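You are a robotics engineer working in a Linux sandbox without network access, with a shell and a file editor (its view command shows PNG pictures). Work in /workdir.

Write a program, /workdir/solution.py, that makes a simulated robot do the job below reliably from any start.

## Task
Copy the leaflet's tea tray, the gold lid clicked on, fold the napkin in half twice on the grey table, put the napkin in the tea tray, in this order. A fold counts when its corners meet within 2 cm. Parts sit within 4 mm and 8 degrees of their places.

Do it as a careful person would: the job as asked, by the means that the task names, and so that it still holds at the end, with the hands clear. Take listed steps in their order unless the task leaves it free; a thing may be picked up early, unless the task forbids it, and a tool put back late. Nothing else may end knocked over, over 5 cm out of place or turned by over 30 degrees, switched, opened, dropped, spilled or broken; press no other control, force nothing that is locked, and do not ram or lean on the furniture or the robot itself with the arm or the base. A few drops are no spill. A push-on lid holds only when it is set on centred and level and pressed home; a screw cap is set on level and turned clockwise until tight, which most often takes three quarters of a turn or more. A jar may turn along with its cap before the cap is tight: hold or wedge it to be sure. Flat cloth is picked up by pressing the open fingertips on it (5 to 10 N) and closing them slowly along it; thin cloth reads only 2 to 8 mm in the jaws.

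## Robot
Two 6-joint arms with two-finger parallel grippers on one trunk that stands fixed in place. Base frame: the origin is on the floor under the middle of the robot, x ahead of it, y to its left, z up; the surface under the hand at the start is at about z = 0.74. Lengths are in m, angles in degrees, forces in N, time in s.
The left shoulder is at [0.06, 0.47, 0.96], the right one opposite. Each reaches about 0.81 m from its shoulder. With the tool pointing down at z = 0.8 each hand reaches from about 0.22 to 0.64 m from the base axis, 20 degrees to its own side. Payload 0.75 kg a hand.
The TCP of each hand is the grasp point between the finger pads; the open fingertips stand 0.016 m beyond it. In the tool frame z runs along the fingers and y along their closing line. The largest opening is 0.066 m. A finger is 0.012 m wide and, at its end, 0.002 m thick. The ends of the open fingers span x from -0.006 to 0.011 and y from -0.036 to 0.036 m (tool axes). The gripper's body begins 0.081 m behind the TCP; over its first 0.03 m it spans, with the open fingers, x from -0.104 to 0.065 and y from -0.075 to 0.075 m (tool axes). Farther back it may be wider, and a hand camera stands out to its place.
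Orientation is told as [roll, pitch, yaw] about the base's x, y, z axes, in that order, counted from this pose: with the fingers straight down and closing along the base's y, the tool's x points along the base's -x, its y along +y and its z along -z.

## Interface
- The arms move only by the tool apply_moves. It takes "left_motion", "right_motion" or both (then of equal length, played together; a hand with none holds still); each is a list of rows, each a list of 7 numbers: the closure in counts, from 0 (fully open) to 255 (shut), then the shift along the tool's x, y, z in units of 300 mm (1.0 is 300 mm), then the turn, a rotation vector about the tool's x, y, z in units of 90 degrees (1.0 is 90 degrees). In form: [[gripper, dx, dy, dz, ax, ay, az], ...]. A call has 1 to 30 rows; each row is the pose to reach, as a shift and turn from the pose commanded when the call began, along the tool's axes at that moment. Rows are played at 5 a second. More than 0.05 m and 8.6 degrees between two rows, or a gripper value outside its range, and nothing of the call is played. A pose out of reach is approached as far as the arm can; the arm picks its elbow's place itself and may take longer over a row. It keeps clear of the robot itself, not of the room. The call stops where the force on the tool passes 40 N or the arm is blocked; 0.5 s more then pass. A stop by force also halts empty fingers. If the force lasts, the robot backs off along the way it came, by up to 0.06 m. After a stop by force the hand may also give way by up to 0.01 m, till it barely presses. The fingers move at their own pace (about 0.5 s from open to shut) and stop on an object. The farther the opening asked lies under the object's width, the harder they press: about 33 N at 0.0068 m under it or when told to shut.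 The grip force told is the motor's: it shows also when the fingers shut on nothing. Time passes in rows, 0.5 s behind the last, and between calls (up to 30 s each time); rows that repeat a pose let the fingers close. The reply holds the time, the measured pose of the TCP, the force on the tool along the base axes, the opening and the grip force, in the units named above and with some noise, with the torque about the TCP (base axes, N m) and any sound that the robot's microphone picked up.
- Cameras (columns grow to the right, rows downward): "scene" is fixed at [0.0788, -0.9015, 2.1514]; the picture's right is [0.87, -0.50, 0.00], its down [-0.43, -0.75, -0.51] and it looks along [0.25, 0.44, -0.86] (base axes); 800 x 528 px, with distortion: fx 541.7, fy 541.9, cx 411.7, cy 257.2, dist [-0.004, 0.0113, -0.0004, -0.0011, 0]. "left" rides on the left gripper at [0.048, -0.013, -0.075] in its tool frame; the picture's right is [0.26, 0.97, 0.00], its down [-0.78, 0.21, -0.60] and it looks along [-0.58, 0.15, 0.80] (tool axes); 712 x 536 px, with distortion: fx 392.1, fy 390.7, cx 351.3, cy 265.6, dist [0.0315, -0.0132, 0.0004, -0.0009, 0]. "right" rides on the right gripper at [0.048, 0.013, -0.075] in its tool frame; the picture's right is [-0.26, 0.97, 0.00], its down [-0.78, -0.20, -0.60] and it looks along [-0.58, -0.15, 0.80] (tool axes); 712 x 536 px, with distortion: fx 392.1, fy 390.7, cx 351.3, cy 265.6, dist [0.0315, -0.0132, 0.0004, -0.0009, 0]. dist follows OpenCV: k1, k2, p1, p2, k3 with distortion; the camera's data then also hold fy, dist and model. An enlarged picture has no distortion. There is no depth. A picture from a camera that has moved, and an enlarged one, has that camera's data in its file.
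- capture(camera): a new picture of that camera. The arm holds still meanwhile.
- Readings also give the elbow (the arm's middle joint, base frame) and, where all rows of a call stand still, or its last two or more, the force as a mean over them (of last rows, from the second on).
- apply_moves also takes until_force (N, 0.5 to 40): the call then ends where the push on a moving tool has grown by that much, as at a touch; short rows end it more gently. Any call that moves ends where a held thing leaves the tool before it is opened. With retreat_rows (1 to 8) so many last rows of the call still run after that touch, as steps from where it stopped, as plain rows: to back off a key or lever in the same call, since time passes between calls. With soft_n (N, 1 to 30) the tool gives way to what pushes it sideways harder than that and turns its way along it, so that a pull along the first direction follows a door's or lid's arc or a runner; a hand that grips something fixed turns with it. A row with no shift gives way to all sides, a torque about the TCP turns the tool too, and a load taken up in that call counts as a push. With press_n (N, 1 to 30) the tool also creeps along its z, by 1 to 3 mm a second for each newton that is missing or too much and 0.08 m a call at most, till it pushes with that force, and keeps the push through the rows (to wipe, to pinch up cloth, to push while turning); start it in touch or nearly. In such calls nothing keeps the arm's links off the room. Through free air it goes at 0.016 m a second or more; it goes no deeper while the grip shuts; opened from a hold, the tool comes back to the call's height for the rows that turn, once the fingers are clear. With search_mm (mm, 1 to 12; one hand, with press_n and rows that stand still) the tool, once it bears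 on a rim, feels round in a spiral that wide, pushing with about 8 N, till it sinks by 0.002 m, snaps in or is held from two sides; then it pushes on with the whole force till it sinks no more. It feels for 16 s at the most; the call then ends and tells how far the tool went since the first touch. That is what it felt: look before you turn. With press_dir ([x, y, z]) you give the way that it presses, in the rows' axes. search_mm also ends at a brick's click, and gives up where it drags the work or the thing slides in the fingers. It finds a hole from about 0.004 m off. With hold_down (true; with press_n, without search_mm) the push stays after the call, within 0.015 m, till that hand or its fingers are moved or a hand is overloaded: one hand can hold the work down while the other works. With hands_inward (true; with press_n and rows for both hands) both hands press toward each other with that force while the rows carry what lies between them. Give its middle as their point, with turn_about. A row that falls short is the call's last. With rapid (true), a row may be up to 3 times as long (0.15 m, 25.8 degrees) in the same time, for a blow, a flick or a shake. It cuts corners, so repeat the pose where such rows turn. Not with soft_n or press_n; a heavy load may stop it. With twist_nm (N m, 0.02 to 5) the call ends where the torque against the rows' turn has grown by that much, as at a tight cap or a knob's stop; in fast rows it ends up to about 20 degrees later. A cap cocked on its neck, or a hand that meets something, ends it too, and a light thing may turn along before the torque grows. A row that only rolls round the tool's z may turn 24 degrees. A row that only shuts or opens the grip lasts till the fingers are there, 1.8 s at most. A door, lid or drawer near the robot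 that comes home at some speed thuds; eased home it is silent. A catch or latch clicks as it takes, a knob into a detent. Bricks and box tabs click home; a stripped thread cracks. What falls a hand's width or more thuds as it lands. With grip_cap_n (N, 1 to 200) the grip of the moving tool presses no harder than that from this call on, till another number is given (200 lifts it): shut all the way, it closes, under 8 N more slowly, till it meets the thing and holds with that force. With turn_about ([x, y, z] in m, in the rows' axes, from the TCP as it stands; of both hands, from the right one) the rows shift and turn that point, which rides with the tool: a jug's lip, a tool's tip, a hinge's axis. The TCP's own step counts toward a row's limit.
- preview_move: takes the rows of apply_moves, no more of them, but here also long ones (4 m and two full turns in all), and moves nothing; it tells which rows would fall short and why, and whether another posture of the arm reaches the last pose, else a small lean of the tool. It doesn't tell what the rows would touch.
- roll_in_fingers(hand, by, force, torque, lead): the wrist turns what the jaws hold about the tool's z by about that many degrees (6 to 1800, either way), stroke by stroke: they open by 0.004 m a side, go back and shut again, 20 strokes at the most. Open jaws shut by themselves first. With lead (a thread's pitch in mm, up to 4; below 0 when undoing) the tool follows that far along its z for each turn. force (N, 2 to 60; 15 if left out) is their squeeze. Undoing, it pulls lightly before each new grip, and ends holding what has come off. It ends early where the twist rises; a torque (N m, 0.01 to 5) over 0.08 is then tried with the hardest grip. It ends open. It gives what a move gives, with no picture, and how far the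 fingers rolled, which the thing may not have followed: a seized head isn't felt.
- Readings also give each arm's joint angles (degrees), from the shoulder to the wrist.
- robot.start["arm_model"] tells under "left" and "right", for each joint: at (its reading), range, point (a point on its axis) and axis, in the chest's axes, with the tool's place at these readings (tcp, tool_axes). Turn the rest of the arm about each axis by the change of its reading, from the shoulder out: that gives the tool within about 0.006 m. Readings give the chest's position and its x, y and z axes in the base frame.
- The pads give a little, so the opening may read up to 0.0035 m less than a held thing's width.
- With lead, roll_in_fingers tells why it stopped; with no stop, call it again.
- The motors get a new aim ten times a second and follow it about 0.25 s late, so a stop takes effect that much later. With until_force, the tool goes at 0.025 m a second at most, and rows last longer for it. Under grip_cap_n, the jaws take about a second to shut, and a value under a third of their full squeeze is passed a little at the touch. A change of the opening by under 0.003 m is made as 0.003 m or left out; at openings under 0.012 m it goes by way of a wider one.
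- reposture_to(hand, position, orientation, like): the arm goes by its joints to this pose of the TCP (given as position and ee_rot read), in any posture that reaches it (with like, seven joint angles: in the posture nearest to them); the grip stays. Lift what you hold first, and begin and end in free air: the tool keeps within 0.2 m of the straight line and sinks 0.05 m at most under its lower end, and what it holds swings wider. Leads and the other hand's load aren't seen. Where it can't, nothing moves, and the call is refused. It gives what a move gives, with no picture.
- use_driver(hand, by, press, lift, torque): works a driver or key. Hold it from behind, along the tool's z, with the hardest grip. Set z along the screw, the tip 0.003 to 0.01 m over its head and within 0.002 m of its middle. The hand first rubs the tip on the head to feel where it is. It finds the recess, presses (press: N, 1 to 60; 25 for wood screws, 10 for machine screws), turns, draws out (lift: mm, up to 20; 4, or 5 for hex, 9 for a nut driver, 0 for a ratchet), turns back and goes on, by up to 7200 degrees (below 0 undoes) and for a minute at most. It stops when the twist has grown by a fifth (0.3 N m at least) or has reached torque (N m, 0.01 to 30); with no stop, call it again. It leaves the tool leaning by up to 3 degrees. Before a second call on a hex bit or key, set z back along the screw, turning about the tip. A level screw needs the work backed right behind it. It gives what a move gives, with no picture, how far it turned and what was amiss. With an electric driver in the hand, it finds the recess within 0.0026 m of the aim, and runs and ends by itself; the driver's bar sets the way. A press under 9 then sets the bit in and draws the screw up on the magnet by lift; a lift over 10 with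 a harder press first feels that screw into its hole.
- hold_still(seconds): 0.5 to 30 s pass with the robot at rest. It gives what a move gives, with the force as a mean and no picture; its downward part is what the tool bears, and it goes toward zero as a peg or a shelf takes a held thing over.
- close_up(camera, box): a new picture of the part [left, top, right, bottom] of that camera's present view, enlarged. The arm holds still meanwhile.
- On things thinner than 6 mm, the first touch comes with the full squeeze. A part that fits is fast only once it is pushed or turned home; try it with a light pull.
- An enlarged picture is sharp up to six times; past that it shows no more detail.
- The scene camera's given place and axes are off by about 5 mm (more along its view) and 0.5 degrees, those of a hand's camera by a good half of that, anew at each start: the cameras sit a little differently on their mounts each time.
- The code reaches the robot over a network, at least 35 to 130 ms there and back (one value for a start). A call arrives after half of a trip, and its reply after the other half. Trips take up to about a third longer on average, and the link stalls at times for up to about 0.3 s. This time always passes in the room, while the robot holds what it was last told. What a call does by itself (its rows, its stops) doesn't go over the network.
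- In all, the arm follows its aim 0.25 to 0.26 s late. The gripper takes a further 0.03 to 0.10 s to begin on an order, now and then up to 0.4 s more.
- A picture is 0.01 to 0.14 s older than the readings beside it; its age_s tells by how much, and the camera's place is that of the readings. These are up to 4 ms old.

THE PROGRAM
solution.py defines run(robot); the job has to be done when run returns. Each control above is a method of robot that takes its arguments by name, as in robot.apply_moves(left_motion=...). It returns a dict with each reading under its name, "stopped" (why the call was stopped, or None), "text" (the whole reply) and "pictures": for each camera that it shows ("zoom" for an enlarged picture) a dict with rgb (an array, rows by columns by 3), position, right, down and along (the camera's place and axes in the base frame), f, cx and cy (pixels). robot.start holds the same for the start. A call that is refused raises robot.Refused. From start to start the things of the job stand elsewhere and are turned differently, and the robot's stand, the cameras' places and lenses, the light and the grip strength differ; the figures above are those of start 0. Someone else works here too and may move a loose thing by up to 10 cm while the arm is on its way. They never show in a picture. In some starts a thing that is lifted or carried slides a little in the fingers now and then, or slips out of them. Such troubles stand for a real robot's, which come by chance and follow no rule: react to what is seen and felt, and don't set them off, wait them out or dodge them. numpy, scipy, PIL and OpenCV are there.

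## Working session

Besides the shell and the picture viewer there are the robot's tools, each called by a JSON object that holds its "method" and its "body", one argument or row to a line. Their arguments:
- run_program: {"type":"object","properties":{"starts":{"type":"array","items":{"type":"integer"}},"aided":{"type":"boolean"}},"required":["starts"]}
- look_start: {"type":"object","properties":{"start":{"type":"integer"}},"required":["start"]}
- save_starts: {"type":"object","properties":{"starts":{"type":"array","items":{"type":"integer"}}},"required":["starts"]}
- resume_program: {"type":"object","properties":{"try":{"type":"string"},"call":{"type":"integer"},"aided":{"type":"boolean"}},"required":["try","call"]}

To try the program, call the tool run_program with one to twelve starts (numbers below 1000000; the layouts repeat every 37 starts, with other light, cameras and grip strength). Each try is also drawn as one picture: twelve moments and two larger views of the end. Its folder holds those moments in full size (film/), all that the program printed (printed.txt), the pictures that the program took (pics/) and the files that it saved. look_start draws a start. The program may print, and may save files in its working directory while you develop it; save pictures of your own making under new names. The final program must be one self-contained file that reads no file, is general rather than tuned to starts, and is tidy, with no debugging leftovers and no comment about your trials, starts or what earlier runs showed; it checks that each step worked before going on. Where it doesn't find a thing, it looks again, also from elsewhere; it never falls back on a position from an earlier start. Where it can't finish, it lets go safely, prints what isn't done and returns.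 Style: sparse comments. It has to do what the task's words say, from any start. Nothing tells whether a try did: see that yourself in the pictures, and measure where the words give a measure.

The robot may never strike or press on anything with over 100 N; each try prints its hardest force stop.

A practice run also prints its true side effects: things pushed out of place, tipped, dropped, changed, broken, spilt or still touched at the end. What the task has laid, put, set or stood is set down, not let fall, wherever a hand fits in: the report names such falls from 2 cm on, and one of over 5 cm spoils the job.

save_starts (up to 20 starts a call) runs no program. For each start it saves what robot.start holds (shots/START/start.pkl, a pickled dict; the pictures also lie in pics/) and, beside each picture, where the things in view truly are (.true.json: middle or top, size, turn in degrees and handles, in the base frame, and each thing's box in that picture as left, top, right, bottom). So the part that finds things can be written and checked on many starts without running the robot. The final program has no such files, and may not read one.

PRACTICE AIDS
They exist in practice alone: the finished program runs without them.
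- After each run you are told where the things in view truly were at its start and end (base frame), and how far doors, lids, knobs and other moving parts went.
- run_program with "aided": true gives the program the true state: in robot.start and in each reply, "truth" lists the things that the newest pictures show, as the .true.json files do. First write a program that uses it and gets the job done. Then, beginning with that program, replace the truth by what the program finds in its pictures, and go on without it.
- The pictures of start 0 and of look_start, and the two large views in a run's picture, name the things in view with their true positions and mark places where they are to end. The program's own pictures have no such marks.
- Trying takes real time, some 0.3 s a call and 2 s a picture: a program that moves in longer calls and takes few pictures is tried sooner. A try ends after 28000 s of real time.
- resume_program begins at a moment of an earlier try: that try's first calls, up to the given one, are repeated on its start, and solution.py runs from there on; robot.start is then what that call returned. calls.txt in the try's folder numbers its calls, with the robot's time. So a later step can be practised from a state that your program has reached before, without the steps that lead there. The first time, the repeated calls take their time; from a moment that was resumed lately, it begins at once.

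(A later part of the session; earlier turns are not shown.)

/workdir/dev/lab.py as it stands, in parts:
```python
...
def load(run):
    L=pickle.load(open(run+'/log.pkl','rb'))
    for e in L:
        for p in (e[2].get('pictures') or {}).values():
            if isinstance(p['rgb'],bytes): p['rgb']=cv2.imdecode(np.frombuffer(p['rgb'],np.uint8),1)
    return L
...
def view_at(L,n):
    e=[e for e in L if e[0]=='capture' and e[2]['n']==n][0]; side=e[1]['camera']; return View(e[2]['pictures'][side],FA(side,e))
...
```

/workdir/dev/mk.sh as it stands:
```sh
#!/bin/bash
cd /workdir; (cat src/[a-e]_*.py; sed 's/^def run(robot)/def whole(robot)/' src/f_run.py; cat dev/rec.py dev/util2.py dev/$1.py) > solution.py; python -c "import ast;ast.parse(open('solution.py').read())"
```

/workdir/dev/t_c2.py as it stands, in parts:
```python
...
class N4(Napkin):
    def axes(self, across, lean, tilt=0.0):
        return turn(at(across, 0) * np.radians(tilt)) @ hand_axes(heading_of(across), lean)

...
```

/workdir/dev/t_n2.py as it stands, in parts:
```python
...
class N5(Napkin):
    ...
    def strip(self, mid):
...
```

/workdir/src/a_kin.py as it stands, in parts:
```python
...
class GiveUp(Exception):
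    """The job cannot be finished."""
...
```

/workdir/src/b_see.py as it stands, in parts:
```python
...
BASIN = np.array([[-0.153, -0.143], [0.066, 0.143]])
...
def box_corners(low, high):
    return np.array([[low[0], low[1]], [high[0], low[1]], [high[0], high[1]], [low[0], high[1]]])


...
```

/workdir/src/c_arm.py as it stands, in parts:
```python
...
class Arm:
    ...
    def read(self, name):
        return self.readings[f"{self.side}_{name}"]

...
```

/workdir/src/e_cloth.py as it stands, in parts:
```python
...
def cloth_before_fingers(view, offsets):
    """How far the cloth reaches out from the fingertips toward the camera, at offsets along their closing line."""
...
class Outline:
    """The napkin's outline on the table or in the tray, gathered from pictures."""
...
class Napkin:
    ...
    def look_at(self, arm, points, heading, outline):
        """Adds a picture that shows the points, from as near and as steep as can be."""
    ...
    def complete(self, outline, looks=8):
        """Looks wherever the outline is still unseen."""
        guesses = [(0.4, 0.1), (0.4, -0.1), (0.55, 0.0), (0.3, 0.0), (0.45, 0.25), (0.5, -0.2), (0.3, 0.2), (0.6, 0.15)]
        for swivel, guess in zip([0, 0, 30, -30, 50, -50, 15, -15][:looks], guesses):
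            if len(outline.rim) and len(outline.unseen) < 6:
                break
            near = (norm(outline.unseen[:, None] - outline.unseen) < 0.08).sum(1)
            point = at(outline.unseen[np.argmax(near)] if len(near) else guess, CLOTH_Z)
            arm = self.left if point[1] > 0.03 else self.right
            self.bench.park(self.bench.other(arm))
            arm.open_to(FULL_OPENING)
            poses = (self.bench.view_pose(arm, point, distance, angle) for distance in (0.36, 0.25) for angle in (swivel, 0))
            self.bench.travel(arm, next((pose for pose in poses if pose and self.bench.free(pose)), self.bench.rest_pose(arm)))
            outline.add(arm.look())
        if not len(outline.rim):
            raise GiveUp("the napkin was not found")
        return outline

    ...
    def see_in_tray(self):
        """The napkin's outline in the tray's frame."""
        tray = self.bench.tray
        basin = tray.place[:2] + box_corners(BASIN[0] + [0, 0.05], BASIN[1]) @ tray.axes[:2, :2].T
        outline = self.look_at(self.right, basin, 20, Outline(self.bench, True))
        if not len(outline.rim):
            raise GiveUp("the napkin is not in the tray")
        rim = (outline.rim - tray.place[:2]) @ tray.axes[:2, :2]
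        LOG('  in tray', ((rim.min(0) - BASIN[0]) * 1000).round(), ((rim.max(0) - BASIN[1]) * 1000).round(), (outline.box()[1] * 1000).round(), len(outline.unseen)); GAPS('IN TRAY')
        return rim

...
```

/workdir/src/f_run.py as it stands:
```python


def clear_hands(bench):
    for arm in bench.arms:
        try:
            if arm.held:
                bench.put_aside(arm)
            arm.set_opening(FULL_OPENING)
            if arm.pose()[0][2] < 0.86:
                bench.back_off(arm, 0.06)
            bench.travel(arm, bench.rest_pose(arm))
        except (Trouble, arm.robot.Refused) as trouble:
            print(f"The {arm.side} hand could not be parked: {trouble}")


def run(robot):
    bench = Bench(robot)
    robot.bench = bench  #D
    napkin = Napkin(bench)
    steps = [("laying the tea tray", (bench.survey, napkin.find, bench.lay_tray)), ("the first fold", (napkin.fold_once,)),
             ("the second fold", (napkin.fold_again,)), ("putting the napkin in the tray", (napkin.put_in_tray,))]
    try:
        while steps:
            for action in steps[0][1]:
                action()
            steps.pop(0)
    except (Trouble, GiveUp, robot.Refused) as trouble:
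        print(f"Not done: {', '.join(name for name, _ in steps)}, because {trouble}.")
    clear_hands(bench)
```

```bash
cd /workdir; python - <<'E'
s=open('src/e_cloth.py').read()
old=s[s.index("        tray = self.bench.tray\n        basin"):s.index("        if not len(outline.rim):\n            raise GiveUp(\"the napkin is not in the tray\")")]
new='''        tray, outline = self.bench.tray, Outline(self.bench, True)
        points = tray.place[:2] + box_corners(BASIN[0] + [0, 0.07], BASIN[1]) @ tray.axes[:2, :2].T
        for heading in (20, 70, -30):
            self.look_at(self.right, points, heading, outline)
            if len(outline.rim) and len(outline.unseen) < 6:
                break
            points = outline.unseen[::5] if len(outline.unseen) else points
'''
s=s.replace(old,new)
open('src/e_cloth.py','w').write(s)
E
(K=0 python dev/m5.py 49 t_c | tail -22) & (Q=1 python dev/m5.py 18 t_all | tail -12) ; wait
```

```text
[48 113]   strip [174. 342.] 90 [360.  52.]
[48 113] FOLD 1
[48 113]   skew 0.7
[51 120]   edge right -1.8
[57 130]   inset [6.  5.2]
[63 137]   inset [9.6 8.4]
[63 137]   pressed [[-5.4, 5.3], [-3.5, -11.0]]
[65 142] 2 pinched
[65 142]   notch [9. 9. 0. 0. 0. 0. 0.] [0.002, 0.002] [[-9.3, 9.3], [-3.5, -11.0]]
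[68 153] 2 hang0
[78 190]   square [172. 172.] [[268.0, -16.0], [438.0, -16.0], [436.0, 156.0], [266.0, 154.0]]
[78 190] FOLD 2
[79 193]   crease edge 16
[80 193]   edge right 0.6
[85 201] PINCH 3 0.002
[86 201] 3 pinched
[91 215] 3 laid
[97 226]   in tray [26. 57.] [-21. -55.] [172. 174.] 0
[97 226] IN TRAY
[107 245]   in tray [26. 57.] [-21. -55.] [172. 174.] 0
[107 245] IN TRAY
real 21 sim 245 calls 107 [('cup', [-138.0, 813.0, 0.0]), ('cup', [202.0, 628.0, 0.0]), ('honey pot', [288.0, 591.0, 0.0]), ('pot lid', [-156.0, 678.0, 0.0]), ('caddy', [-12.0, 768.0, 0.0]), ('strainer', [24.0, 861.0, 0.0]), ('gold lid', [60.0, 684.0, 0.0])]
[24 39] napkin [[346.0, -216.0], [666.0, -120.0], [590.0, 194.0], [264.0, 122.0]]
[280 419] PINCH 1 [0.002, 0.002] [[422.0, 148.0, 740.0], [500.0, -164.0, 740.0]]
[292 467] FOLD 1
[309 496] 2 pinched
[312 507] 2 hang0
[322 543] FOLD 2
[329 554] PINCH 3 0.002
[330 554] 3 pinched
[335 569] 3 laid
[341 581] IN TRAY
[351 600] IN TRAY
real 44 sim 607 calls 356 
```

```bash
cd /workdir; cat dev/e33.py; cat dev/lab.py; grep -n "inset" dev/t_n2.py; grep -h "inset" runs/047_*/log.txt | head -30
```

```text
exec(open('/workdir/dev/lab.py').read())
import re
for r in sys.argv[1:]:
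  for f in sorted(glob.glob(f'runs/{r}_start*')):
    L=load(f); n=call_of(f,'2 pinched')
    if not n: continue
    v=view_at(L,n[0]); place,axes=v.tool; tip=place+axes@[.0086,0,.015]; out=unit(axes[:2,0]); al=turned(out,-90)
    def edge(o):
        steps=np.arange(-.006,.02,.0004); P=tip[:2]+o*al+steps[:,None]*out; px=v.project(np.c_[P,[tip[2]]*len(P)])[None]
        c=(orange(v,v.sample(px))>0)[0]&(v.sample(px)[0,:,0]>45)
        return steps[np.flatnonzero(c)[-1]]*1000 if c.any() else -9
    e=[edge(o/1000) for o in (-16,-10,-6,-3,-1.5,0,1.5,3,6,10,16)]
    T=open(f+'/log.txt').read(); h=re.search(r'2 hang0 GAPS (\[\[.*?\], \[.*?\])',T)
    print(f[5:].replace('start',''),' '.join('%3.0f'%x for x in e),' op %.1f '%(v.opening*1000),h and h.group(1).replace(' ',''))
import pickle,json,glob,time,sys
import numpy as np, cv2
np.set_printoptions(precision=2,suppress=True,linewidth=200)
def LOG(*a): print(*a)
for f in sorted(glob.glob('/workdir/src/[a-e]_*.py')): exec(compile(open(f).read(),f,'exec'))
NAMES={'small tea cup':CUP,'honey pot':POT,'honey pot lid':POT_LID,'tea caddy':CADDY,'caddy lid':GOLD_LID,'tea strainer':STRAINER}
def load(run):
    L=pickle.load(open(run+'/log.pkl','rb'))
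    for e in L:
        for p in (e[2].get('pictures') or {}).values():
            if isinstance(p['rgb'],bytes): p['rgb']=cv2.imdecode(np.frombuffer(p['rgb'],np.uint8),1)
    return L
def true_things(s):
    T={}
    for c in ('scene','right','left'):
        for t in json.load(open(f'/workdir/shots/{s%37}/pics/000_{c}.true.json'))['things']:
            T[(t['name'],tuple(t.get('centre',[0])) if 'cup' in t['name'] else 0)]=t
    return list(T.values())
def draw(v,pts,im=None,col=(0,0,255)):
    if im is None: im=np.ascontiguousarray(v.rgb[:,:,::-1].astype(np.uint8))
    for u in v.project(pts): cv2.circle(im,(int(u[0]*8),int(u[1]*8)),8,col,-1,cv2.LINE_AA,3)
    return im
def sheet(ims,name,cols=3,w=600):
    ims=[cv2.resize(i,(w,int(w*ims[0].shape[0]/ims[0].shape[1])),interpolation=cv2.INTER_AREA) for i in ims]
    while len(ims)%cols: ims.append(ims[0]*0)
    cv2.imwrite(name,np.vstack([np.hstack(ims[i:i+cols]) for i in range(0,len(ims),cols)]),[1,88])
class FA:
    def __init__(s,side,entry):
        s.side=side; s.bias,s.camera,s.grey,_=entry[2]['arms'][side]; s.readings=entry[3]; s.greys=[]; s.held=None
    read=Arm.read; joints=Arm.joints; pose=Arm.pose; tips=Arm.tips
def view_at(L,n):
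    e=[e for e in L if e[0]=='capture' and e[2]['n']==n][0]; side=e[1]['camera']; return View(e[2]['pictures'][side],FA(side,e))
def call_of(run,tag):
    import re
    return [int(l[1:].split()[0]) for l in open(run+'/log.txt') if re.search(tag,l)]
65:    def insets(self, arm):
80:        LOG('  inset', ' '.join(str(e and round(float(e) * 1000, 1)) for e in self.insets(R)))
153:            inset, inward = {'d': ((.008, -.008), unit(X - Y)), 'D': ((.016, -.016), unit(X - Y)), 'y': ((.028, -.005), -Y), 'x': ((.005, -.022), X)}[op]
154:            self.nudge(arm, e + inset, inward, closing, 5, op)
160:        inset = np.array([0.055, -0.055])
161:        poses = {arm: (e + inset, hand_axes(20, 6))}
166:            goal = corner + inset + [-p, p]
[61 121]   inset 10.2 11.8
[63 128]   inset 13.8 15.4
[68 136]   inset 10.6 10.6
[60 114]   inset 7.0 10.6
[60 116]   inset 11.8 12.2
[60 117]   inset 8.2 9.8
[61 120]   inset 11.4 11.0
[66 144]   inset 9.8 11.4
[61 118]   inset 11.4 12.6
[60 118]   inset 10.2 10.2
[61 123]   inset 11.4 11.8
[62 120]   inset 12.6 13.0
```

```bash
cd /workdir; sed -n 60,95p dev/t_n2.py; cat > dev/e34.py <<'E'
exec(open('/workdir/dev/lab.py').read())
import re
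for r in sys.argv[1:]:
  for f in sorted(glob.glob(f'runs/{r}_start*')):
    L=load(f); lines=[l for l in open(f+'/log.txt') if ' inset ' in l]
    if not lines: continue
    n=int(lines[0][1:].split()[0]); v=view_at(L,n)
    new=cloth_before_fingers(v,np.array([-1,1])*(v.opening/2-.003)); new2=cloth_before_fingers(v,np.array([-1,1])*(v.opening/2+.001))
    print(f[5:],lines[0].split('inset')[1].strip(),(new*1000).round(1),(new2*1000).round(1))
E
python dev/e34.py 046 047
```

```text
        self.work_jaws({arm: force}, 0.05 - closing)
        GAPS_LOOK('  inch closed'); LOG('  open', arm.read('opening'))
        self.lift([arm], 0.04)
        GAPS_LOOK('INCH %s %d %d %d %d' % (kind, a * 1000, b * 1000, closing * 1000, force))

    def insets(self, arm):
        view = arm.look()
        place, axes = view.tool
        corners = [place + axes @ [0.0086, side * (view.opening / 2 + 0.001), 0.015] for side in (-1, 1)]
        return [edge_beyond(view, corner[:2], unit(axes[:2, 0]), corner[2], 0.007) for corner in corners]

    def fold_again(self, c, near, far, along, across):
        L, R = self.left, self.right
        hd = heading_of(across)
        poses = {L: (far - V['li'] * across + V['dl'] * along, hand_axes(hd, 6)), R: (near + (V['in'] + 0.0022) * across + V['dr'] * along, hand_axes(hd + 2, 40))}
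        self.approach(poses, 0.053, 0.025)
        d = edge_beyond(R.look(), near, -across, self.floor[R], 0.02); LOG('  edge seen', d and round(d * 1000, 1))
        poses[R] = poses[R][0] - (d or 0) * across, poses[R][1]
        forces = {R: 7, L: 9}
        self.touch_down(poses, forces)
        LOG('  inset', ' '.join(str(e and round(float(e) * 1000, 1)) for e in self.insets(R)))
        LOG('  pressed', [((a.tips()[:2] - poses[a][0]) * 1000).round(1).tolist() for a in self.arms])
        self.work_jaws(forces, 0)
        R.look(); GAPS('2 pinched'); LOG('  open', [arm.read('opening') for arm in self.arms], [((a.tips()[:2] - poses[a][0]) * 1000).round(1).tolist() for a in self.arms])
        half = norm(L.tips() - R.tips()) / 2 + V['t2']; mid = np.array([R.tips()[0] + half, (L.tips() + R.tips())[1] / 2])
        self.lift(self.arms, 0.02)

        def pose(y, height, wish=0):
            leans, wishes, poses = {R: 40, L: np.interp(y, (0.02, 0.12), (16, 6))}, {R: wish * V['rt'], L: wish * 10}, {}
            for arm in self.arms:
                tips = np.array([mid[0] + arm.outward * half, y, self.floor[arm] + height])
                poses[arm] = arm.tilted(tips, turn(np.radians([wishes[arm], 0, 0])) @ hand_axes(0, leans[arm]), Y)
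            self.tilt = [round(np.degrees(np.arcsin(poses[arm][1][2, 1]))) for arm in self.arms]
            return poses
        glide([pose(mid[1], 0.05)], 0.012)
        R.look(); GAPS('2 raised')
046_start12 9.4 11.8 [10.4 11.6] [ 9.6 11.2]
046_start123 12.2 12.6 [12.8 12.8] [12.  12.4]
046_start160 11.0 10.6 [11.2 10.8] [10.8 10. ]
046_start197 11.8 13.4 [12.8 13.2] [12.  12.4]
046_start234 9.0 11.8 [ 9.6 11.6] [ 9.2 11.2]
046_start271 9.4 10.2 [ 9.2 10.8] [ 8.8 10.4]
046_start308 10.6 11.4 [11.2 11.6] [10.4 11.2]
046_start345 9.8 11.4 [10.  11.2] [10.  10.8]
046_start382 9.0 7.0 [9.2 6.8] [8.8 6.8]
046_start419 11.8 12.2 [12.  12.4] [11.6 11.6]
046_start49 11.0 10.2 [11.2 10.4] [10.8  9.6]
046_start86 8.6 12.2 [ 8.8 12. ] [ 8.4 12. ]
047_start12 10.2 11.8 [10.8 11.6] [10.4 11.2]
047_start123 13.8 15.4 [14.8 15.2] [14.4 14.8]
047_start160 10.6 10.6 [11.2 10.8] [10.4 10.4]
047_start197 7.0 10.6 [ 7.6 10.4] [ 7.2 10. ]
047_start234 11.8 12.2 [12.  12.4] [11.6 12. ]
047_start271 8.2 9.8 [ 9.2 10. ] [8.4 9.6]
047_start308 11.4 11.0 [12.  11.2] [11.6 10.4]
047_start345 9.8 11.4 [10.8 11.6] [10.  11.2]
047_start382 11.4 12.6 [12.  12.4] [11.6 12. ]
047_start419 10.2 10.2 [10.4 10.4] [10.4 10. ]
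047_start49 11.4 11.8 [12. 12.] [11.6 11.2]
047_start86 12.6 13.0 [13.2 12.8] [13.2 12. ]
```

```bash
cd /workdir; dev/mk.sh t_all
```

```text
(no output)
```

{"method": "run_program", "body": {
  "starts": [0,4,20,28],
  "aided": true
}}

```text
start 0: the program ran to its end; ended at 336 s after 221 calls; force stops 0; side effects: none; picture: runs/048_start0/film.png
truly, at the start (base frame, m): small tea cup middle [0.694, 0.344, 0.767], turned 177.0 degrees; small tea cup middle [0.303, 0.251, 0.767], turned -130.0 degrees; honey pot middle [0.406, 0.256, 0.777], turned -65.0 degrees; honey pot lid middle [0.288, 0.407, 0.754], turned 150.0 degrees; tea caddy middle [0.589, 0.135, 0.773], turned -88.0 degrees; caddy lid middle [0.497, 0.297, 0.748], turned 177.0 degrees; napkin middle [0.491, -0.12, 0.74], its own corners [[0.287, 0.025, 0.741], [0.347, -0.313, 0.741], [0.685, -0.26, 0.745], [0.625, 0.078, 0.741]], 100% lying open; grey table top [0.585, -0.14, 0.74], turned -90.0 degrees; tea tray top [0.396, -0.485, 0.746], turned -90.0 degrees; tea tray middle [0.44, -0.485, 0.749], turned -90.0 degrees
truly, at the end (base frame, m): small tea cup middle [0.553, -0.45, 0.773], turned 129.0 degrees; small tea cup middle [0.553, -0.38, 0.773], turned 167.0 degrees; honey pot middle [0.354, 0.0, 0.778], turned -92.0 degrees; honey pot lid middle [0.288, 0.407, 0.754], turned 150.0 degrees; tea caddy middle [0.589, 0.135, 0.773], turned -88.0 degrees; tea strainer middle [0.554, -0.381, 0.789], turned 130.0 degrees; caddy lid middle [0.497, 0.297, 0.748], turned 177.0 degrees; napkin middle [0.491, -0.122, 0.741], its own corners [[0.296, -0.001, 0.741], [0.347, -0.313, 0.741], [0.685, -0.26, 0.745], [0.619, 0.078, 0.741]], 99% lying open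; grey table top [0.585, -0.14, 0.74], turned -90.0 degrees; tea tray top [0.396, -0.485, 0.746], turned -90.0 degrees; tea tray middle [0.44, -0.485, 0.749], turned -90.0 degrees; tea tray leaflet middle [0.783, -0.405, 0.873], turned -83.0 degrees
the cup slipped out
the honey pot is not where it was
the honey pot is not where it was
the honey pot is not where it was
the honey pot is not where it was
the honey pot is not where it was
the honey pot is not where it was
the honey pot is not where it was
the honey pot is not where it was
Not done: laying the tea tray, the first fold, the second fold, putting the napkin in the tray, because the honey pot is not in its place.

start 4: the program ran to its end; ended at 266 s after 191 calls; force stops 0; side effects: none; picture: runs/048_start4/film.png
truly, at the start (base frame, m): small tea cup middle [0.398, 0.4, 0.767], turned 113.0 degrees; small tea cup middle [0.311, 0.298, 0.767], turned 18.0 degrees; honey pot middle [0.644, 0.407, 0.777], turned -55.0 degrees; honey pot lid middle [0.52, 0.493, 0.754], turned 40.0 degrees; tea caddy middle [0.635, 0.294, 0.773], turned -142.0 degrees; tea strainer middle [0.335, 0.542, 0.754], turned 78.0 degrees; caddy lid middle [0.407, 0.282, 0.748], turned 143.0 degrees; napkin middle [0.491, 0.022, 0.74], its own corners [[0.293, 0.175, 0.741], [0.34, -0.165, 0.741], [0.679, -0.125, 0.744], [0.632, 0.215, 0.741]], 100% lying open; grey table top [0.585, 0.01, 0.74], turned -90.0 degrees; tea tray top [0.396, -0.335, 0.746], turned -90.0 degrees; tea tray middle [0.44, -0.335, 0.749], turned -90.0 degrees
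truly, at the end (base frame, m): small tea cup middle [0.388, -0.059, 0.768], turned 58.0 degrees; small tea cup middle [0.555, -0.231, 0.773], turned -39.0 degrees; honey pot middle [0.644, 0.407, 0.777], turned -55.0 degrees; tea caddy middle [0.635, 0.294, 0.773], turned -142.0 degrees; tea strainer middle [0.335, 0.542, 0.754], turned 78.0 degrees; caddy lid middle [0.407, 0.282, 0.748], turned 143.0 degrees; napkin middle [0.491, 0.022, 0.74], its own corners [[0.293, 0.175, 0.741], [0.34, -0.165, 0.741], [0.679, -0.125, 0.744], [0.632, 0.215, 0.741]], 100% lying open; grey table top [0.585, 0.01, 0.74], turned -90.0 degrees; tea tray top [0.398, -0.336, 0.746], turned -90.0 degrees; tea tray middle [0.442, -0.336, 0.749], turned -90.0 degrees; tea tray leaflet middle [0.79, -0.255, 0.873], turned -82.0 degrees
Not done: laying the tea tray, the first fold, the second fold, putting the napkin in the tray, because the cup does not go home.

start 20: the program ran to its end; ended at 529 s after 339 calls; force stops 1, the hardest at 41 N; side effects: none; picture: runs/048_start20/film.png
truly, at the start (base frame, m): small tea cup middle [0.363, 0.496, 0.767], turned 83.0 degrees; small tea cup middle [0.508, 0.364, 0.767], turned -149.0 degrees; honey pot middle [0.676, 0.314, 0.777], turned -12.0 degrees; honey pot lid middle [0.293, 0.519, 0.754], turned -96.0 degrees; tea caddy middle [0.55, 0.453, 0.773], turned 70.0 degrees; tea strainer middle [0.485, 0.541, 0.754], turned -114.0 degrees; caddy lid middle [0.399, 0.377, 0.748], turned 161.0 degrees; napkin middle [0.43, 0.085, 0.74], its own corners [[0.246, 0.254, 0.741], [0.264, -0.089, 0.741], [0.605, -0.077, 0.741], [0.587, 0.266, 0.741]], 100% lying open; grey table top [0.585, 0.06, 0.74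], turned -90.0 degrees; tea tray top [0.396, -0.285, 0.746], turned -90.0 degrees; tea tray middle [0.44, -0.285, 0.749], turned -90.0 degrees
truly, at the end (base frame, m): small tea cup middle [0.554, -0.25, 0.773], turned 17.0 degrees; small tea cup middle [0.554, -0.18, 0.773], turned 139.0 degrees; honey pot middle [0.554, -0.32, 0.783], turned -56.0 degrees; honey pot lid middle [0.555, -0.32, 0.827], turned 153.0 degrees; tea caddy middle [0.553, -0.389, 0.779], turned 16.0 degrees; tea strainer middle [0.554, -0.18, 0.788], turned 169.0 degrees; caddy lid middle [0.553, -0.389, 0.81], turned 112.0 degrees; napkin middle [0.485, -0.307, 0.769], its own corners [[0.343, -0.365, 0.747], [0.505, -0.44, 0.758], [0.449, -0.219, 0.747], [0.411, -0.14, 0.761]], 35% lying open; grey table top [0.585, 0.06, 0.74], turned -90.0 degrees; tea tray top [0.397, -0.285, 0.746], turned -90.0 degrees; tea tray middle [0.441, -0.285, 0.749], turned -90.0 degrees; tea tray leaflet middle [0.771, -0.172, 0.873], turned -94.0 degrees
the pot lid is not where it was
the pot lid is not where it was
Not done: the first fold, the second fold, putting the napkin in the tray, because the napkin was not found.

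start 28: the program ran to its end; ended at 600 s after 405 calls; force stops 0; side effects: none; picture: runs/048_start28/film.png
truly, at the start (base frame, m): small tea cup middle [0.276, 0.352, 0.767], turned -34.0 degrees; small tea cup middle [0.289, 0.218, 0.767], turned -69.0 degrees; honey pot middle [0.367, 0.358, 0.777], turned -78.0 degrees; honey pot lid middle [0.416, 0.446, 0.754], turned 25.0 degrees; tea caddy middle [0.39, 0.23, 0.773], turned 37.0 degrees; tea strainer middle [0.504, 0.346, 0.754], turned 68.0 degrees; caddy lid middle [0.49, 0.196, 0.748], turned 21.0 degrees; napkin middle [0.47, -0.064, 0.74], its own corners [[0.272, 0.089, 0.741], [0.32, -0.251, 0.741], [0.658, -0.211, 0.741], [0.611, 0.129, 0.741]], 100% lying open; grey table top [0.535, -0.09, 0.74], turned -90.0 degrees; tea tray top [0.346, -0.435, 0.746], turned -90.0 degrees
truly, at the end (base frame, m): small tea cup middle [0.503, -0.4, 0.773], turned -73.0 degrees; small tea cup middle [0.503, -0.33, 0.773], turned -119.0 degrees; honey pot middle [0.503, -0.47, 0.783], turned 134.0 degrees; honey pot lid middle [0.502, -0.471, 0.827], turned -87.0 degrees; tea caddy middle [0.504, -0.541, 0.779], turned -90.0 degrees; tea strainer middle [0.504, -0.33, 0.788], turned 16.0 degrees; caddy lid middle [0.504, -0.541, 0.81], turned -112.0 degrees; napkin middle [0.431, -0.473, 0.769], its own corners [[0.383, -0.514, 0.769], [0.349, -0.483, 0.769], [0.459, -0.324, 0.76], [0.322, -0.384, 0.747]], 24% lying open; tea tray top [0.346, -0.435, 0.746], turned -90.0 degrees; tea tray middle [0.39, -0.435, 0.749], turned -90.0 degrees; tea tray leaflet middle [0.673, -0.443, 0.873], turned -88.0 degrees
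the caddy is not where it was
the napkin is not where it was
the napkin is not where it was
the napkin is not where it was
Not done: the first fold, the second fold, putting the napkin in the tray, because the napkin is not where it was.
```

```bash
cd /workdir; cat runs/048_start0/log.txt | cut -c1-170
```

```text
[6 8]     tray fit 0.86 233 [-6.3 -1.9 -0.2]
[8 12]     tray fit 0.85 234 [ 0.5 -0.8  0.1]
[21 37] napkin [[346.0, -306.0], [668.0, -250.0], [612.0, 84.0], [282.0, 26.0]]
[24 42]   take cup left lean 0 off [0.7 1.9 0.7]
[27 48]     opening 0.0533 miss [ 1.1 -0.2  1.2]
[30 53]     held cup share 0.83 n 108 moved [ 0.3 -0.6 -0.2] tilt [0.2 0.1]
[31 54]     set down [ 1.3  0.  -0.8] F [0.3, 0.8, 3.6]
[39 67]   take cup right lean 0 off [-1.3 -0.4 -0.3]
[45 75]     opening 0.0526 miss [-2.   0.1 -2.3]
[48 82]     held cup share 0.80 n 109 moved [ -0.7  -0.3 -15. ] tilt [-0.2 -0. ]
[48 82]     held cup share 0.26 n 108 moved [-3.5  0.1 -0.4] tilt [2.2 0.7]
[48 82]     tray fit 0.83 180 [-1.9  0.1  0.5]
[50 85]     held cup share 0.85 n 105 moved [ 0.3  0.1 -1.2] tilt [-0.3 -0.1]
[50 85]     tray fit 0.92 103 [ 0.2 -0.9  0.5]
[50 85]     over seat [-4.5 -1.3 20.2]
[53 87]     held cup share 0.83 n 105 moved [ 0.1  0.1 -0. ] tilt [0.2 0. ]
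[53 87]     tray fit 0.91 84 [ 0.1 -0.7  0.4]
[53 87]     over seat [-0.   0.4 17.2]
[54 90]     seated [0.3 0.4 0.3] F [-0.2, 0.2, 10.5]
[59 95]     tray fit 0.72 160 [ 0.1 -0.1  0.4]
[59 95]     after cup share 0.87 n 110 off [0.4 0.2 0.6] tilt [0.3 0.3]
[61 98]   take cup left lean 20 off [-0.4  1.1 -0.9]
[66 106]     opening 0.0529 miss [-0.2  0.2  0.8]
[70 116]     held cup share 0.81 n 116 moved [0.2 0.1 0.3] tilt [-0.1 -0.2]
[71 117]     set down [-0.2 -1.2 -1. ] F [-0.8, 0.7, 3.0]
[79 130]   take cup right lean 0 off [-0.2 -0.3 -0.3]
[84 137]     opening 0.0526 miss [-3.1  0.1 -2.2]
[86 141]    call 86 STOPPED stopped in row 7 (right hand): the held thing left the tool; the commanded pose is now the measured one
[93 148]   take cup right lean 0 off [ 0.3  0.2 -0.3]
[96 154]     opening 0.0518 miss [ 0.6 -0.1  0.3]
[99 160]     held cup share 0.72 n 105 moved [ 0.2  0.3 -4.9] tilt [ 0.2 -0.1]
[99 160]     tray fit 0.68 115 [ 0.3 -0.2  0.2]
[101 162]     held cup share 0.72 n 107 moved [-0.1 -0.   0.1] tilt [ 0.1 -0. ]
[101 162]     tray fit 0.85 67 [-0.1 -0.2 -0. ]
[101 162]     over seat [-1.2 -0.9 23.6]
[106 166]     held cup share 0.74 n 105 moved [ 0. -0. -0.] tilt [-0.2  0. ]
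[106 166]     tray fit 0.85 65 [-0.2 -0.4  0.3]
[106 166]     over seat [ 1.   0.2 16.2]
[110 169]     held cup share 0.74 n 105 moved [-0.   0.1 -0. ] tilt [0.1 0. ]
[110 169]     tray fit 0.89 63 [ 0.1 -0.3  0.3]
[110 169]     over seat [ 0.1  0.  15.2]
[111 171]     seated [ 0.3 -0.3  0.3] F [-0.6, 0.8, 12.6]
[116 176]     tray fit 0.59 131 [ 0.3 -0.2  0.4]
[116 176]     after cup share 0.84 n 110 off [0.1 0.1 1.2] tilt [0.3 0.4]
[118 179]   take strainer left lean 0 off [-0.5  0.3 -0.1]
[124 188]     opening 0.0554 miss [ 1.8 -0.1  0.8]
[127 192]     held strainer share 0.80 n 86 moved [ 0.1 -0.3  0. ] tilt [ 0.9 -0.1]
[128 194]     set down [-2.9 -1.7 -1.6] F [-3.2, 5.9, 11.5]
[136 207]   take strainer right lean 0 off [-0.   0.1 -0.7]
[141 215]     opening 0.0554 miss [-0.6 -0.2 -1.9]
[144 221]     held strainer share 0.83 n 88 moved [-0.1 -0.1 -0.2] tilt [ 0.2 -0.4]
[144 221]     tray fit 0.80 75 [-0.2 -0.2  0.3]
[146 225]     held strainer share 0.79 n 87 moved [-0.  -0.1  0. ] tilt [-0.2  0.3]
[146 225]     tray fit 0.90 33 [ 0.4 -0.4  0.2]
[146 225]     over seat [ 0.3 -0.7 38.1]
[151 229]     held strainer share 0.78 n 88 moved [-0.  0.  0.] tilt [ 0.4 -0.2]
[151 229]     tray fit 0.91 29 [-0.1 -0.5 -0.1]
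[151 229]     over seat [-3.   0.  28.5]
[156 232]     held strainer share 0.80 n 88 moved [ 0.  0. -0.] tilt [-0.3  0.1]
[156 232]     tray fit 0.92 28 [ 0.7 -0.3 -0. ]
[156 232]     over seat [ 1.3 -0.2 29.2]
[161 239]     seated [ 0.9 -0.4  0.2] F [0.6, 1.0, 12.2]
[166 243]     tray fit 0.87 48 [ 0.9 -0.   0.2]
[166 243]     after strainer share 0.86 n 96 off [ 0.6 -0.7  1.5] tilt [0.1 0. ]
[168 246]   take honey pot left lean 0 off [-0.1  0.4 -0.4]
[175 257]     opening 0.0508 miss [-0.5 -0.5  0.6]
[178 261]     held honey pot share 0.63 n 116 moved [-1.5 -0.  -9.1] tilt [1.9 1.3]
[178 261]     held honey pot share 0.37 n 118 moved [-1.5  1.  -7.2] tilt [ 1.6 -0.3]
[179 263]     set down [-3.5 -1.6 -1.3] F [-4.2, 6.0, 10.9]
```

```bash
cd /workdir; tail -n +68 runs/048_start0/log.txt | cut -c1-170; echo ======; cat runs/048_start4/log.txt | cut -c1-170
```

```text
[178 261]     held honey pot share 0.37 n 118 moved [-1.5  1.  -7.2] tilt [ 1.6 -0.3]
[179 263]     set down [-3.5 -1.6 -1.3] F [-4.2, 6.0, 10.9]
======
[6 9]     tray fit 0.91 258 [ 1.4 -4.7  3.5]
[8 12]     tray fit 0.88 218 [ 6.6 -0.2  2.6]
[22 40] napkin [[348.0, -168.0], [682.0, -126.0], [636.0, 210.0], [298.0, 168.0]]
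[25 46]   take cup left lean 0 off [-1.7 -1.4  0.8]
[28 52]     opening 0.0519 miss [ 1.  -0.7  0.3]
[31 56]     held cup share 0.84 n 100 moved [ 0.6 -0.7  0.4] tilt [-0.4  0.1]
[32 59]     set down [-0.1 -0.2 -1.3] F [-2.4, 3.4, 4.8]
[40 72]   take cup right lean 0 off [2.9 1.6 1.4]
[43 78]     opening 0.0532 miss [-0.2 -0.5  2. ]
[46 83]     held cup share 0.79 n 98 moved [-0.7 -0.1  0.5] tilt [1.  0.1]
[46 83]     tray fit 0.92 175 [ 1.1  2.7 -0.2]
[48 86]     held cup share 0.81 n 96 moved [-0.  -0.1  0.1] tilt [0.  0.4]
[48 86]     tray fit 0.93 59 [ 2.4 -2.4 -0.5]
[48 86]     over seat [-3.1  1.3 24.4]
[52 90]     held cup share 0.80 n 96 moved [-0.  0.  0.] tilt [-0.  -0.1]
[52 90]     tray fit 0.91 57 [ 2.1 -2.3 -0.7]
[52 90]     over seat [ 0.5  0.  16.8]
[53 92]     seated [0.9 0.8 2. ] F [-1.7, -1.4, 10.4]
[58 97]     tray fit 0.65 103 [ 2.1 -2.8 -0.6]
[58 97]     after cup share 0.95 n 78 off [-0.2 -0.2  0.9] tilt [-0.2 -0.4]
[61 102]   take cup left lean 0 off [ 0.7 -1.4  0.7]
[66 110]     opening 0.0524 miss [-0.8  0.8 -1.8]
[69 116]     held cup share 0.84 n 101 moved [ 0.1  0.1 -0.3] tilt [-0.3 -0.1]
[70 118]     set down [-0.4  1.1 -1.6] F [-2.0, 3.2, 5.8]
[78 132]   take cup right lean 0 off [0.1 0.1 1.1]
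[83 139]     opening 0.053 miss [ 1.4 -0.2  1.8]
[86 144]     held cup share 0.80 n 98 moved [-0.5 -0.2 -0.3] tilt [0.8 0.1]
[86 144]     tray fit 0.82 107 [ 0.5  0.8 -0.7]
[88 147]     held cup share 0.83 n 98 moved [-0.  -0.1  0.1] tilt [0.3 0.6]
[88 147]     tray fit 0.91 38 [ 0.2 -1.1 -1.3]
[88 147]     over seat [-2.9  0.1 24.9]
[93 151]     held cup share 0.83 n 98 moved [ 0.  0. -0.] tilt [0.2 0. ]
[93 151]     tray fit 0.88 41 [ 0.2 -1.1 -1. ]
[93 151]     over seat [-2.3 -0.4 16. ]
[98 155]     held cup share 0.83 n 98 moved [-0. -0.  0.] tilt [0.3 0.1]
[98 155]     tray fit 0.90 39 [ 0.2 -1.1 -1. ]
[98 155]     over seat [-1.3 -0.1 14.3]
[101 160]     seated [ 0.1 -0.   0.6] F [-6.3, -1.1, 8.9]
[106 165]     tray fit 0.58 89 [ 0.3  3.6 -1.1]
[106 165]     after cup share 0.96 n 91 off [ 0.2 -4.7  0.9] tilt [-0.2 -0.1]
[109 170]     opening 0.053 miss [-0.  -0.2  1.4]
[112 173]     held cup share 0.80 n 95 moved [-0.5 -0.6  0.5] tilt [0.6 0.1]
[112 173]     tray fit 0.93 37 [ 0.6 -1.5 -1.2]
[112 173]     over seat [-2.6  1.1 25.3]
[117 177]     held cup share 0.82 n 95 moved [ 0.  -0.1 -0. ] tilt [-0.3  0.1]
[117 177]     tray fit 0.89 37 [ 0.7 -1.5 -0.7]
[117 177]     over seat [-0.8  1.  15.4]
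[122 181]     held cup share 0.82 n 94 moved [-0. -0.  0.] tilt [-0.   0.2]
[122 181]     tray fit 0.91 38 [ 0.5 -1.1 -1.2]
[122 181]     over seat [-1.1 -0.8 14.3]
[127 186]     seated [-0.1 -0.2  1. ] F [-3.6, -1.5, 8.0]
[132 192]     tray fit 0.58 92 [ 0.6  3.  -1.1]
[132 192]     after cup share 0.94 n 89 off [ 0.3 -4.7  0.9] tilt [-0.1 -0.1]
[139 200]     opening 0.0528 miss [-1.9 -0.8 -2.2]
[142 203]     held cup share 0.85 n 92 moved [-0.2  0.   0.2] tilt [0.3 0.1]
[142 203]     tray fit 0.85 43 [ 2.1 -2.  -1. ]
[142 203]     over seat [-2.5  4.5 25.8]
[147 207]     held cup share 0.84 n 92 moved [ 0. -0. -0.] tilt [-0.1 -0.1]
[147 207]     tray fit 0.90 38 [ 1.8 -2.1 -1.3]
[147 207]     over seat [ 0.7 -0.3 16.5]
[148 209]     seated [-0.2 -0.   1.1] F [-1.7, -0.6, 8.5]
[153 215]     tray fit 0.59 93 [ 1.9  2.7 -1.1]
[153 215]     after cup share 0.95 n 83 off [ 0.3 -4.8  0.9] tilt [-0.2  0. ]
[160 224]     opening 0.0528 miss [-1.6  0.3 -2.4]
[163 227]     held cup share 0.87 n 91 moved [-0.2 -0.1 -0.1] tilt [0.3 0. ]
[163 227]     tray fit 0.89 37 [ 2.4 -2.1 -1. ]
[163 227]     over seat [-3.5  2.6 24.5]
[168 231]     held cup share 0.87 n 91 moved [ 0. -0. -0.] tilt [ 0.1 -0. ]
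[168 231]     tray fit 0.90 38 [ 2.1 -2.  -1.1]
[168 231]     over seat [ 0.7 -0.3 16.6]
[169 233]     seated [ 0.3 -0.1  0.6] F [-1.5, -0.9, 12.5]
[174 238]     tray fit 0.58 88 [ 2.5  2.6 -1. ]
[174 238]     after cup share 0.95 n 77 off [ 0.3 -4.8  1. ] tilt [0.  0.1]
[177 244]     opening 0.053 miss [0.9 0.5 2.6]
[182 253]     held cup share 0.82 n 95 moved [0.2 0.2 1.6] tilt [0.3 0.6]
[183 255]     set down [-0.9 -0.1 -0.5] F [-2.9, -1.7, 9.4]
```

```bash
cd /workdir; cat runs/048_start20/log.txt | cut -c1-150
```

```text
[6 8]     tray fit 0.91 245 [-0.3  0.7  0.3]
[8 12]     tray fit 0.84 208 [0.2 0.2 0.8]
[25 50] napkin [[276.0, -92.0], [606.0, -70.0], [584.0, 268.0], [248.0, 254.0]]
[27 53]   take cup left lean 0 off [1.2 3.1 0.6]
[30 59]     opening 0.0527 miss [0.5 1.1 1.1]
[33 64]     held cup share 0.83 n 104 moved [-0.1 -0.4  0.6] tilt [0.5 0.3]
[34 66]     set down [1.2 0.1 0.5] F [-2.5, 4.3, 8.0]
[42 79]   take cup right lean 5 off [-4.1 -3.2  1.1]
[47 86]     opening 0.0528 miss [ 1.4  0.6 -1.4]
[50 91]     held cup share 0.72 n 119 moved [ 0.7  0.1 -0.4] tilt [-0.4 -0.1]
[50 91]     tray fit 0.88 162 [ 0.   0.5 -0.1]
[52 94]     held cup share 0.71 n 116 moved [-0.1 -0.1  0.2] tilt [0.5 0.6]
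[52 94]     tray fit 0.91 62 [-0.1  0.3 -0.2]
[52 94]     over seat [-2.6 -4.4 20. ]
[57 98]     held cup share 0.74 n 116 moved [-0. -0.  0.] tilt [-0.  -0.1]
[57 98]     tray fit 0.90 63 [-0.8  0.2 -0.8]
[57 98]     over seat [ 0.8  0.1 16. ]
[58 100]     seated [0.4 0.1 0.7] F [2.4, -0.1, 11.1]
[63 106]     tray fit 0.54 111 [-0.3  0.3 -0.7]
[63 106]     after cup share 0.85 n 112 off [0.  0.2 0.8] tilt [0.4 0.2]
[66 111]   take cup left lean 0 off [ 0.4 -0.6  0.3]
[71 118]     opening 0.0517 miss [-1.6 -0.  -0.7]
[74 125]     held cup share 0.83 n 101 moved [-1.   1.2 -0.4] tilt [ 0.8 -0.4]
[75 127]     set down [ 0.2 -1.  -0.4] F [2.2, -2.1, 9.2]
[83 140]   take cup right lean 0 off [-0.1 -0.1  0.8]
[86 146]     opening 0.053 miss [ 0.9 -0.1  2.5]
[89 151]     held cup share 0.77 n 98 moved [ 0.3 -0.1  1.3] tilt [-0.3  0.4]
[89 151]     tray fit 0.76 105 [ 0.4 -0.5 -0.9]
[91 154]     held cup share 0.76 n 98 moved [ 0.  -0.2  0.1] tilt [0.4 0.1]
[91 154]     tray fit 0.90 46 [-0.2 -0.  -1. ]
[91 154]     over seat [-2.9 -0.8 23.6]
[95 157]     held cup share 0.75 n 98 moved [-0. -0.  0.] tilt [-0.1 -0.1]
[95 157]     tray fit 0.89 45 [ 0.   0.  -0.9]
[95 157]     over seat [-0.4  0.3 16.6]
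[96 159]     seated [-0.3  0.1  0.8] F [-0.1, 0.7, 9.8]
[101 164]     tray fit 0.57 113 [-0.  -0.2 -1.1]
[101 164]     after cup share 0.86 n 108 off [-0.1  0.2  1.1] tilt [0.1 0.4]
[104 169]   take strainer left lean 0 off [ 0.2  0.2 -0.6]
[107 175]     opening 0.0554 miss [ 0.1 -0.6  1.1]
[110 182]     held strainer share 0.88 n 86 moved [ 0.1 -0.2  0.2] tilt [ 0.1 -0.2]
[111 184]     set down [ 0.   0.3 -1.1] F [-1.6, 1.6, 4.8]
[119 196]   take strainer right lean 5 off [ 0.2 -0.2  1. ]
[122 201]     opening 0.0552 miss [0.6 0.2 1.2]
[125 206]     held strainer share 0.88 n 85 moved [ 0.2 -0.1 -0.1] tilt [-0.4 -0. ]
[125 206]     tray fit 0.75 96 [-0.3  0.2 -0.5]
[127 210]     held strainer share 0.90 n 85 moved [-0.  -0.  -0.1] tilt [0.4 0.5]
[127 210]     tray fit 0.89 27 [ 0.2 -0.3 -0.7]
[127 210]     over seat [-2.2 -2.6 35.9]
[132 214]     held strainer share 0.90 n 85 moved [-0. -0.  0.] tilt [-0.5 -0.3]
[132 214]     tray fit 0.92 21 [ 0.1 -0.1 -0.5]
[132 214]     over seat [ 1.8  1.  31.3]
[136 217]     held strainer share 0.90 n 85 moved [ 0.  0. -0.] tilt [ 0.2 -0. ]
[136 217]     tray fit 0.90 23 [ 0.1 -0.1 -1. ]
[136 217]     over seat [ 0.1 -0.1 29.2]
[137 220]     seated [ 0.1 -0.1 -0.1] F [-2.0, -1.8, 5.7]
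[142 224]     tray fit 0.90 31 [ 0.1 -0.2 -0.9]
[142 224]     after strainer share 0.85 n 93 off [0.2 0.1 0.8] tilt [-0.3 -0.1]
[145 231]   take honey pot left lean 20 off [-0.1  0.1 -1.5]
[150 238]     opening 0.05 miss [-2.3 -0.  -2.9]
[153 244]     held honey pot share 0.61 n 143 moved [-0.   0.2 -0.6] tilt [ 0.1 -0.1]
[154 245]     set down [-0.  -0.7 -1. ] F [-1.7, 0.6, 5.2]
[162 258]   take honey pot right lean 0 off [ 0.6 -0.3  0.5]
[167 265]     opening 0.0505 miss [-2.3  0.9 -3.2]
[170 270]     held honey pot share 0.57 n 111 moved [-0.4 -0.9 -1.1] tilt [0.  0.3]
[170 270]     tray fit 0.77 67 [ 0.2  0.5 -0.7]
[172 273]     held honey pot share 0.57 n 111 moved [-0.1  0.   0.1] tilt [ 0.4 -0.1]
[172 273]     tray fit 0.87 52 [ 0.6  0.2 -0.1]
[172 273]     over seat [-4.2 -0.9 22.1]
[177 277]     held honey pot share 0.57 n 111 moved [-0. -0. -0.] tilt [0.1 0. ]
[177 277]     tray fit 0.89 53 [-0.4  0.2 -1.1]
[177 277]     over seat [ 0.3  0.2 17.6]
[178 279]     seated [-0.2  0.2  0.3] F [-1.0, 0.3, 7.9]
[183 285]     tray fit 0.59 112 [ 0.1 -0.2 -1.2]
[183 285]     after honey pot share 0.47 n 129 off [ 1.3  0.7 -2.6] tilt [1.9 0.3]
[185 288]   take caddy left lean 0 off [-0.1 -0.2 -1.3]
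[190 295]     opening 0.0478 miss [-2.5 -0.1 -0.5]
[193 300]     held caddy share 0.70 n 107 moved [-0.5  0.9 -0.4] tilt [ 0.6 -0.5]
[194 302]     set down [ 1.9 -0.3 -1. ] F [3.5, -1.5, 6.2]
[202 315]   take caddy right lean 0 off [-0.3 -0.3  0.4]
[207 322]     opening 0.0474 miss [-0.5  0.3 -3.7]
[210 328]     held caddy share 0.75 n 108 moved [ 0.4 -0.1 -0.5] tilt [-0.3  0.2]
[210 328]     tray fit 0.74 77 [ 0.   0.2 -0.7]
[212 331]     held caddy share 0.79 n 108 moved [-0. -0.  0.] tilt [0.6 0. ]
[212 331]     tray fit 0.94 29 [-0.2  0.2 -1.1]
[212 331]     over seat [-4.2  0.3 22.5]
[217 335]     held caddy share 0.80 n 108 moved [-0.1 -0.   0. ] tilt [-0.1 -0.3]
[217 335]     tray fit 0.94 27 [-0.2  0.6 -1.4]
[217 335]     over seat [-0.   0.4 16. ]
[218 337]     seated [-0.8 -0.1 -0.7] F [-1.1, 1.3, 8.5]
[223 342]     tray fit 0.66 118 [-0.2 -0.1 -1.5]
[223 342]     after caddy share 0.84 n 150 off [-0.3 -0.1  0.8] tilt [-0.2 -0.2]
[235 359]   take pot lid left lean 0 off [-0.6 -0.3  0.5]
[239 365]     opening 0.014 miss [-0.2 -0.3 -0.1]
[242 370]     held pot lid share 0.94 n 30 moved [0.  0.2 0.6] tilt [ 0.6 -1.5]
[243 372]     set down [ 1.2 -0.8  0.1] F [1.4, -1.3, 9.3]
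[251 385]   take pot lid right lean 0 off [4.4 3.  0.9]
[254 389]     opening 0.014 miss [0.8 0.1 0.7]
[257 394]     held pot lid share 0.83 n 33 moved [0.4 0.1 0.5] tilt [-1.1 -0.6]
[257 394]     tray fit 0.62 30 [-0.8  0.4 -0. ]
[259 399]     held pot lid share 0.80 n 32 moved [ 0.  0. -0.] tilt [-0.3  0.3]
[259 399]     tray fit 0.00 0 [ 0.1  0.1 -0.9]
[259 399]     over seat [-0.7 -0.5 19.3]
[263 402]     held pot lid share 0.79 n 32 moved [-0.   0.1  0.3] tilt [ 1.4 -0.6]
[263 402]     tray fit 0.00 0 [0. 0. 0.]
[263 402]     over seat [-0.2  0.2 12.5]
[264 404]     seated [ 0.9 -1.3 -1.3] F [2.2, -0.7, 10.6]
[269 409]     tray fit 0.91 35 [-0.4  0.7 -0.6]
[269 409]     after pot lid share 0.81 n 58 off [ 1.1 -1.5 -1.1] tilt [0. 0.]
[271 411]   take gold lid left lean 0 off [ 0.1 -0.3 -0.3]
[274 416]     opening 0.0508 miss [-0.8  0.1 -0.1]
[277 421]     held gold lid share 0.85 n 59 moved [-0.4  0.4  0.1] tilt [ 1.  -1.1]
[278 423]     set down [-0.3  0.5 -0.8] F [-2.3, 4.2, 6.2]
[286 435]   take gold lid right lean 5 off [0.1 0.2 0.5]
[289 440]     opening 0.0508 miss [-3.3  0.1  0.6]
[292 446]     held gold lid share 0.83 n 58 moved [-0.5 -1.6  1.6] tilt [-0.9  4.2]
[292 446]     tray fit 0.50 62 [-0.3  0.9 -0.4]
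[294 451]     held gold lid share 0.82 n 58 moved [ 0.1 -0.1 -0. ] tilt [-0.3  0.3]
[294 451]     tray fit 0.29 41 [-1.   0.4 -0.1]
[294 451]     over seat [-0.8 -0.5 24.2]
[299 455]     held gold lid share 0.80 n 58 moved [ 0.1 -0.  -0. ] tilt [-0.2  0.2]
[299 455]     tray fit 0.28 44 [-1.3  0.2  0.6]
[299 455]     over seat [ 1.2 -0.7 15.5]
[301 456]     held gold lid share 0.77 n 58 moved [-0.1 -0.   0. ] tilt [0.1 0. ]
[301 456]     tray fit 0.31 41 [-0.8  0.1 -0.1]
[301 456]     over seat [ 0.1  0.2 13.6]
[302 458]     seated [1.5 1.8 8.1] F [-1.6, -0.6, 14.7]
[303 474]     searched [2.9 1.6 4.5]
[304 476]     pressed 14 False [ 561.9 -383.8  811. ] F [-6.4, 0.2, 28.5]
[305 477]     pressed 21 False [ 561.6 -383.6  809.4] F [-8.4, 0.6, 34.1]
[306 479]    call 306 STOPPED stopped in row 4 (right hand): the force on the tool passed its limit at 41 N (the readings are from after the stop); th
[306 479]     pressed 28 False [ 561.9 -383.   809.8] F [-1.6, -0.4, 5.5]
[312 484]     tray fit 0.48 60 [0.7 0.5 0.1]
[312 484]     after gold lid share 0.48 n 69 off [ 3.5 -0.3  3.4] tilt [ 3.8 -0.4]
[314 488]    call 314 heard snap
[314 488]     pressed 14 True [ 559.3 -386.9  818.7] F [-2.2, -0.9, 16.1]
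```

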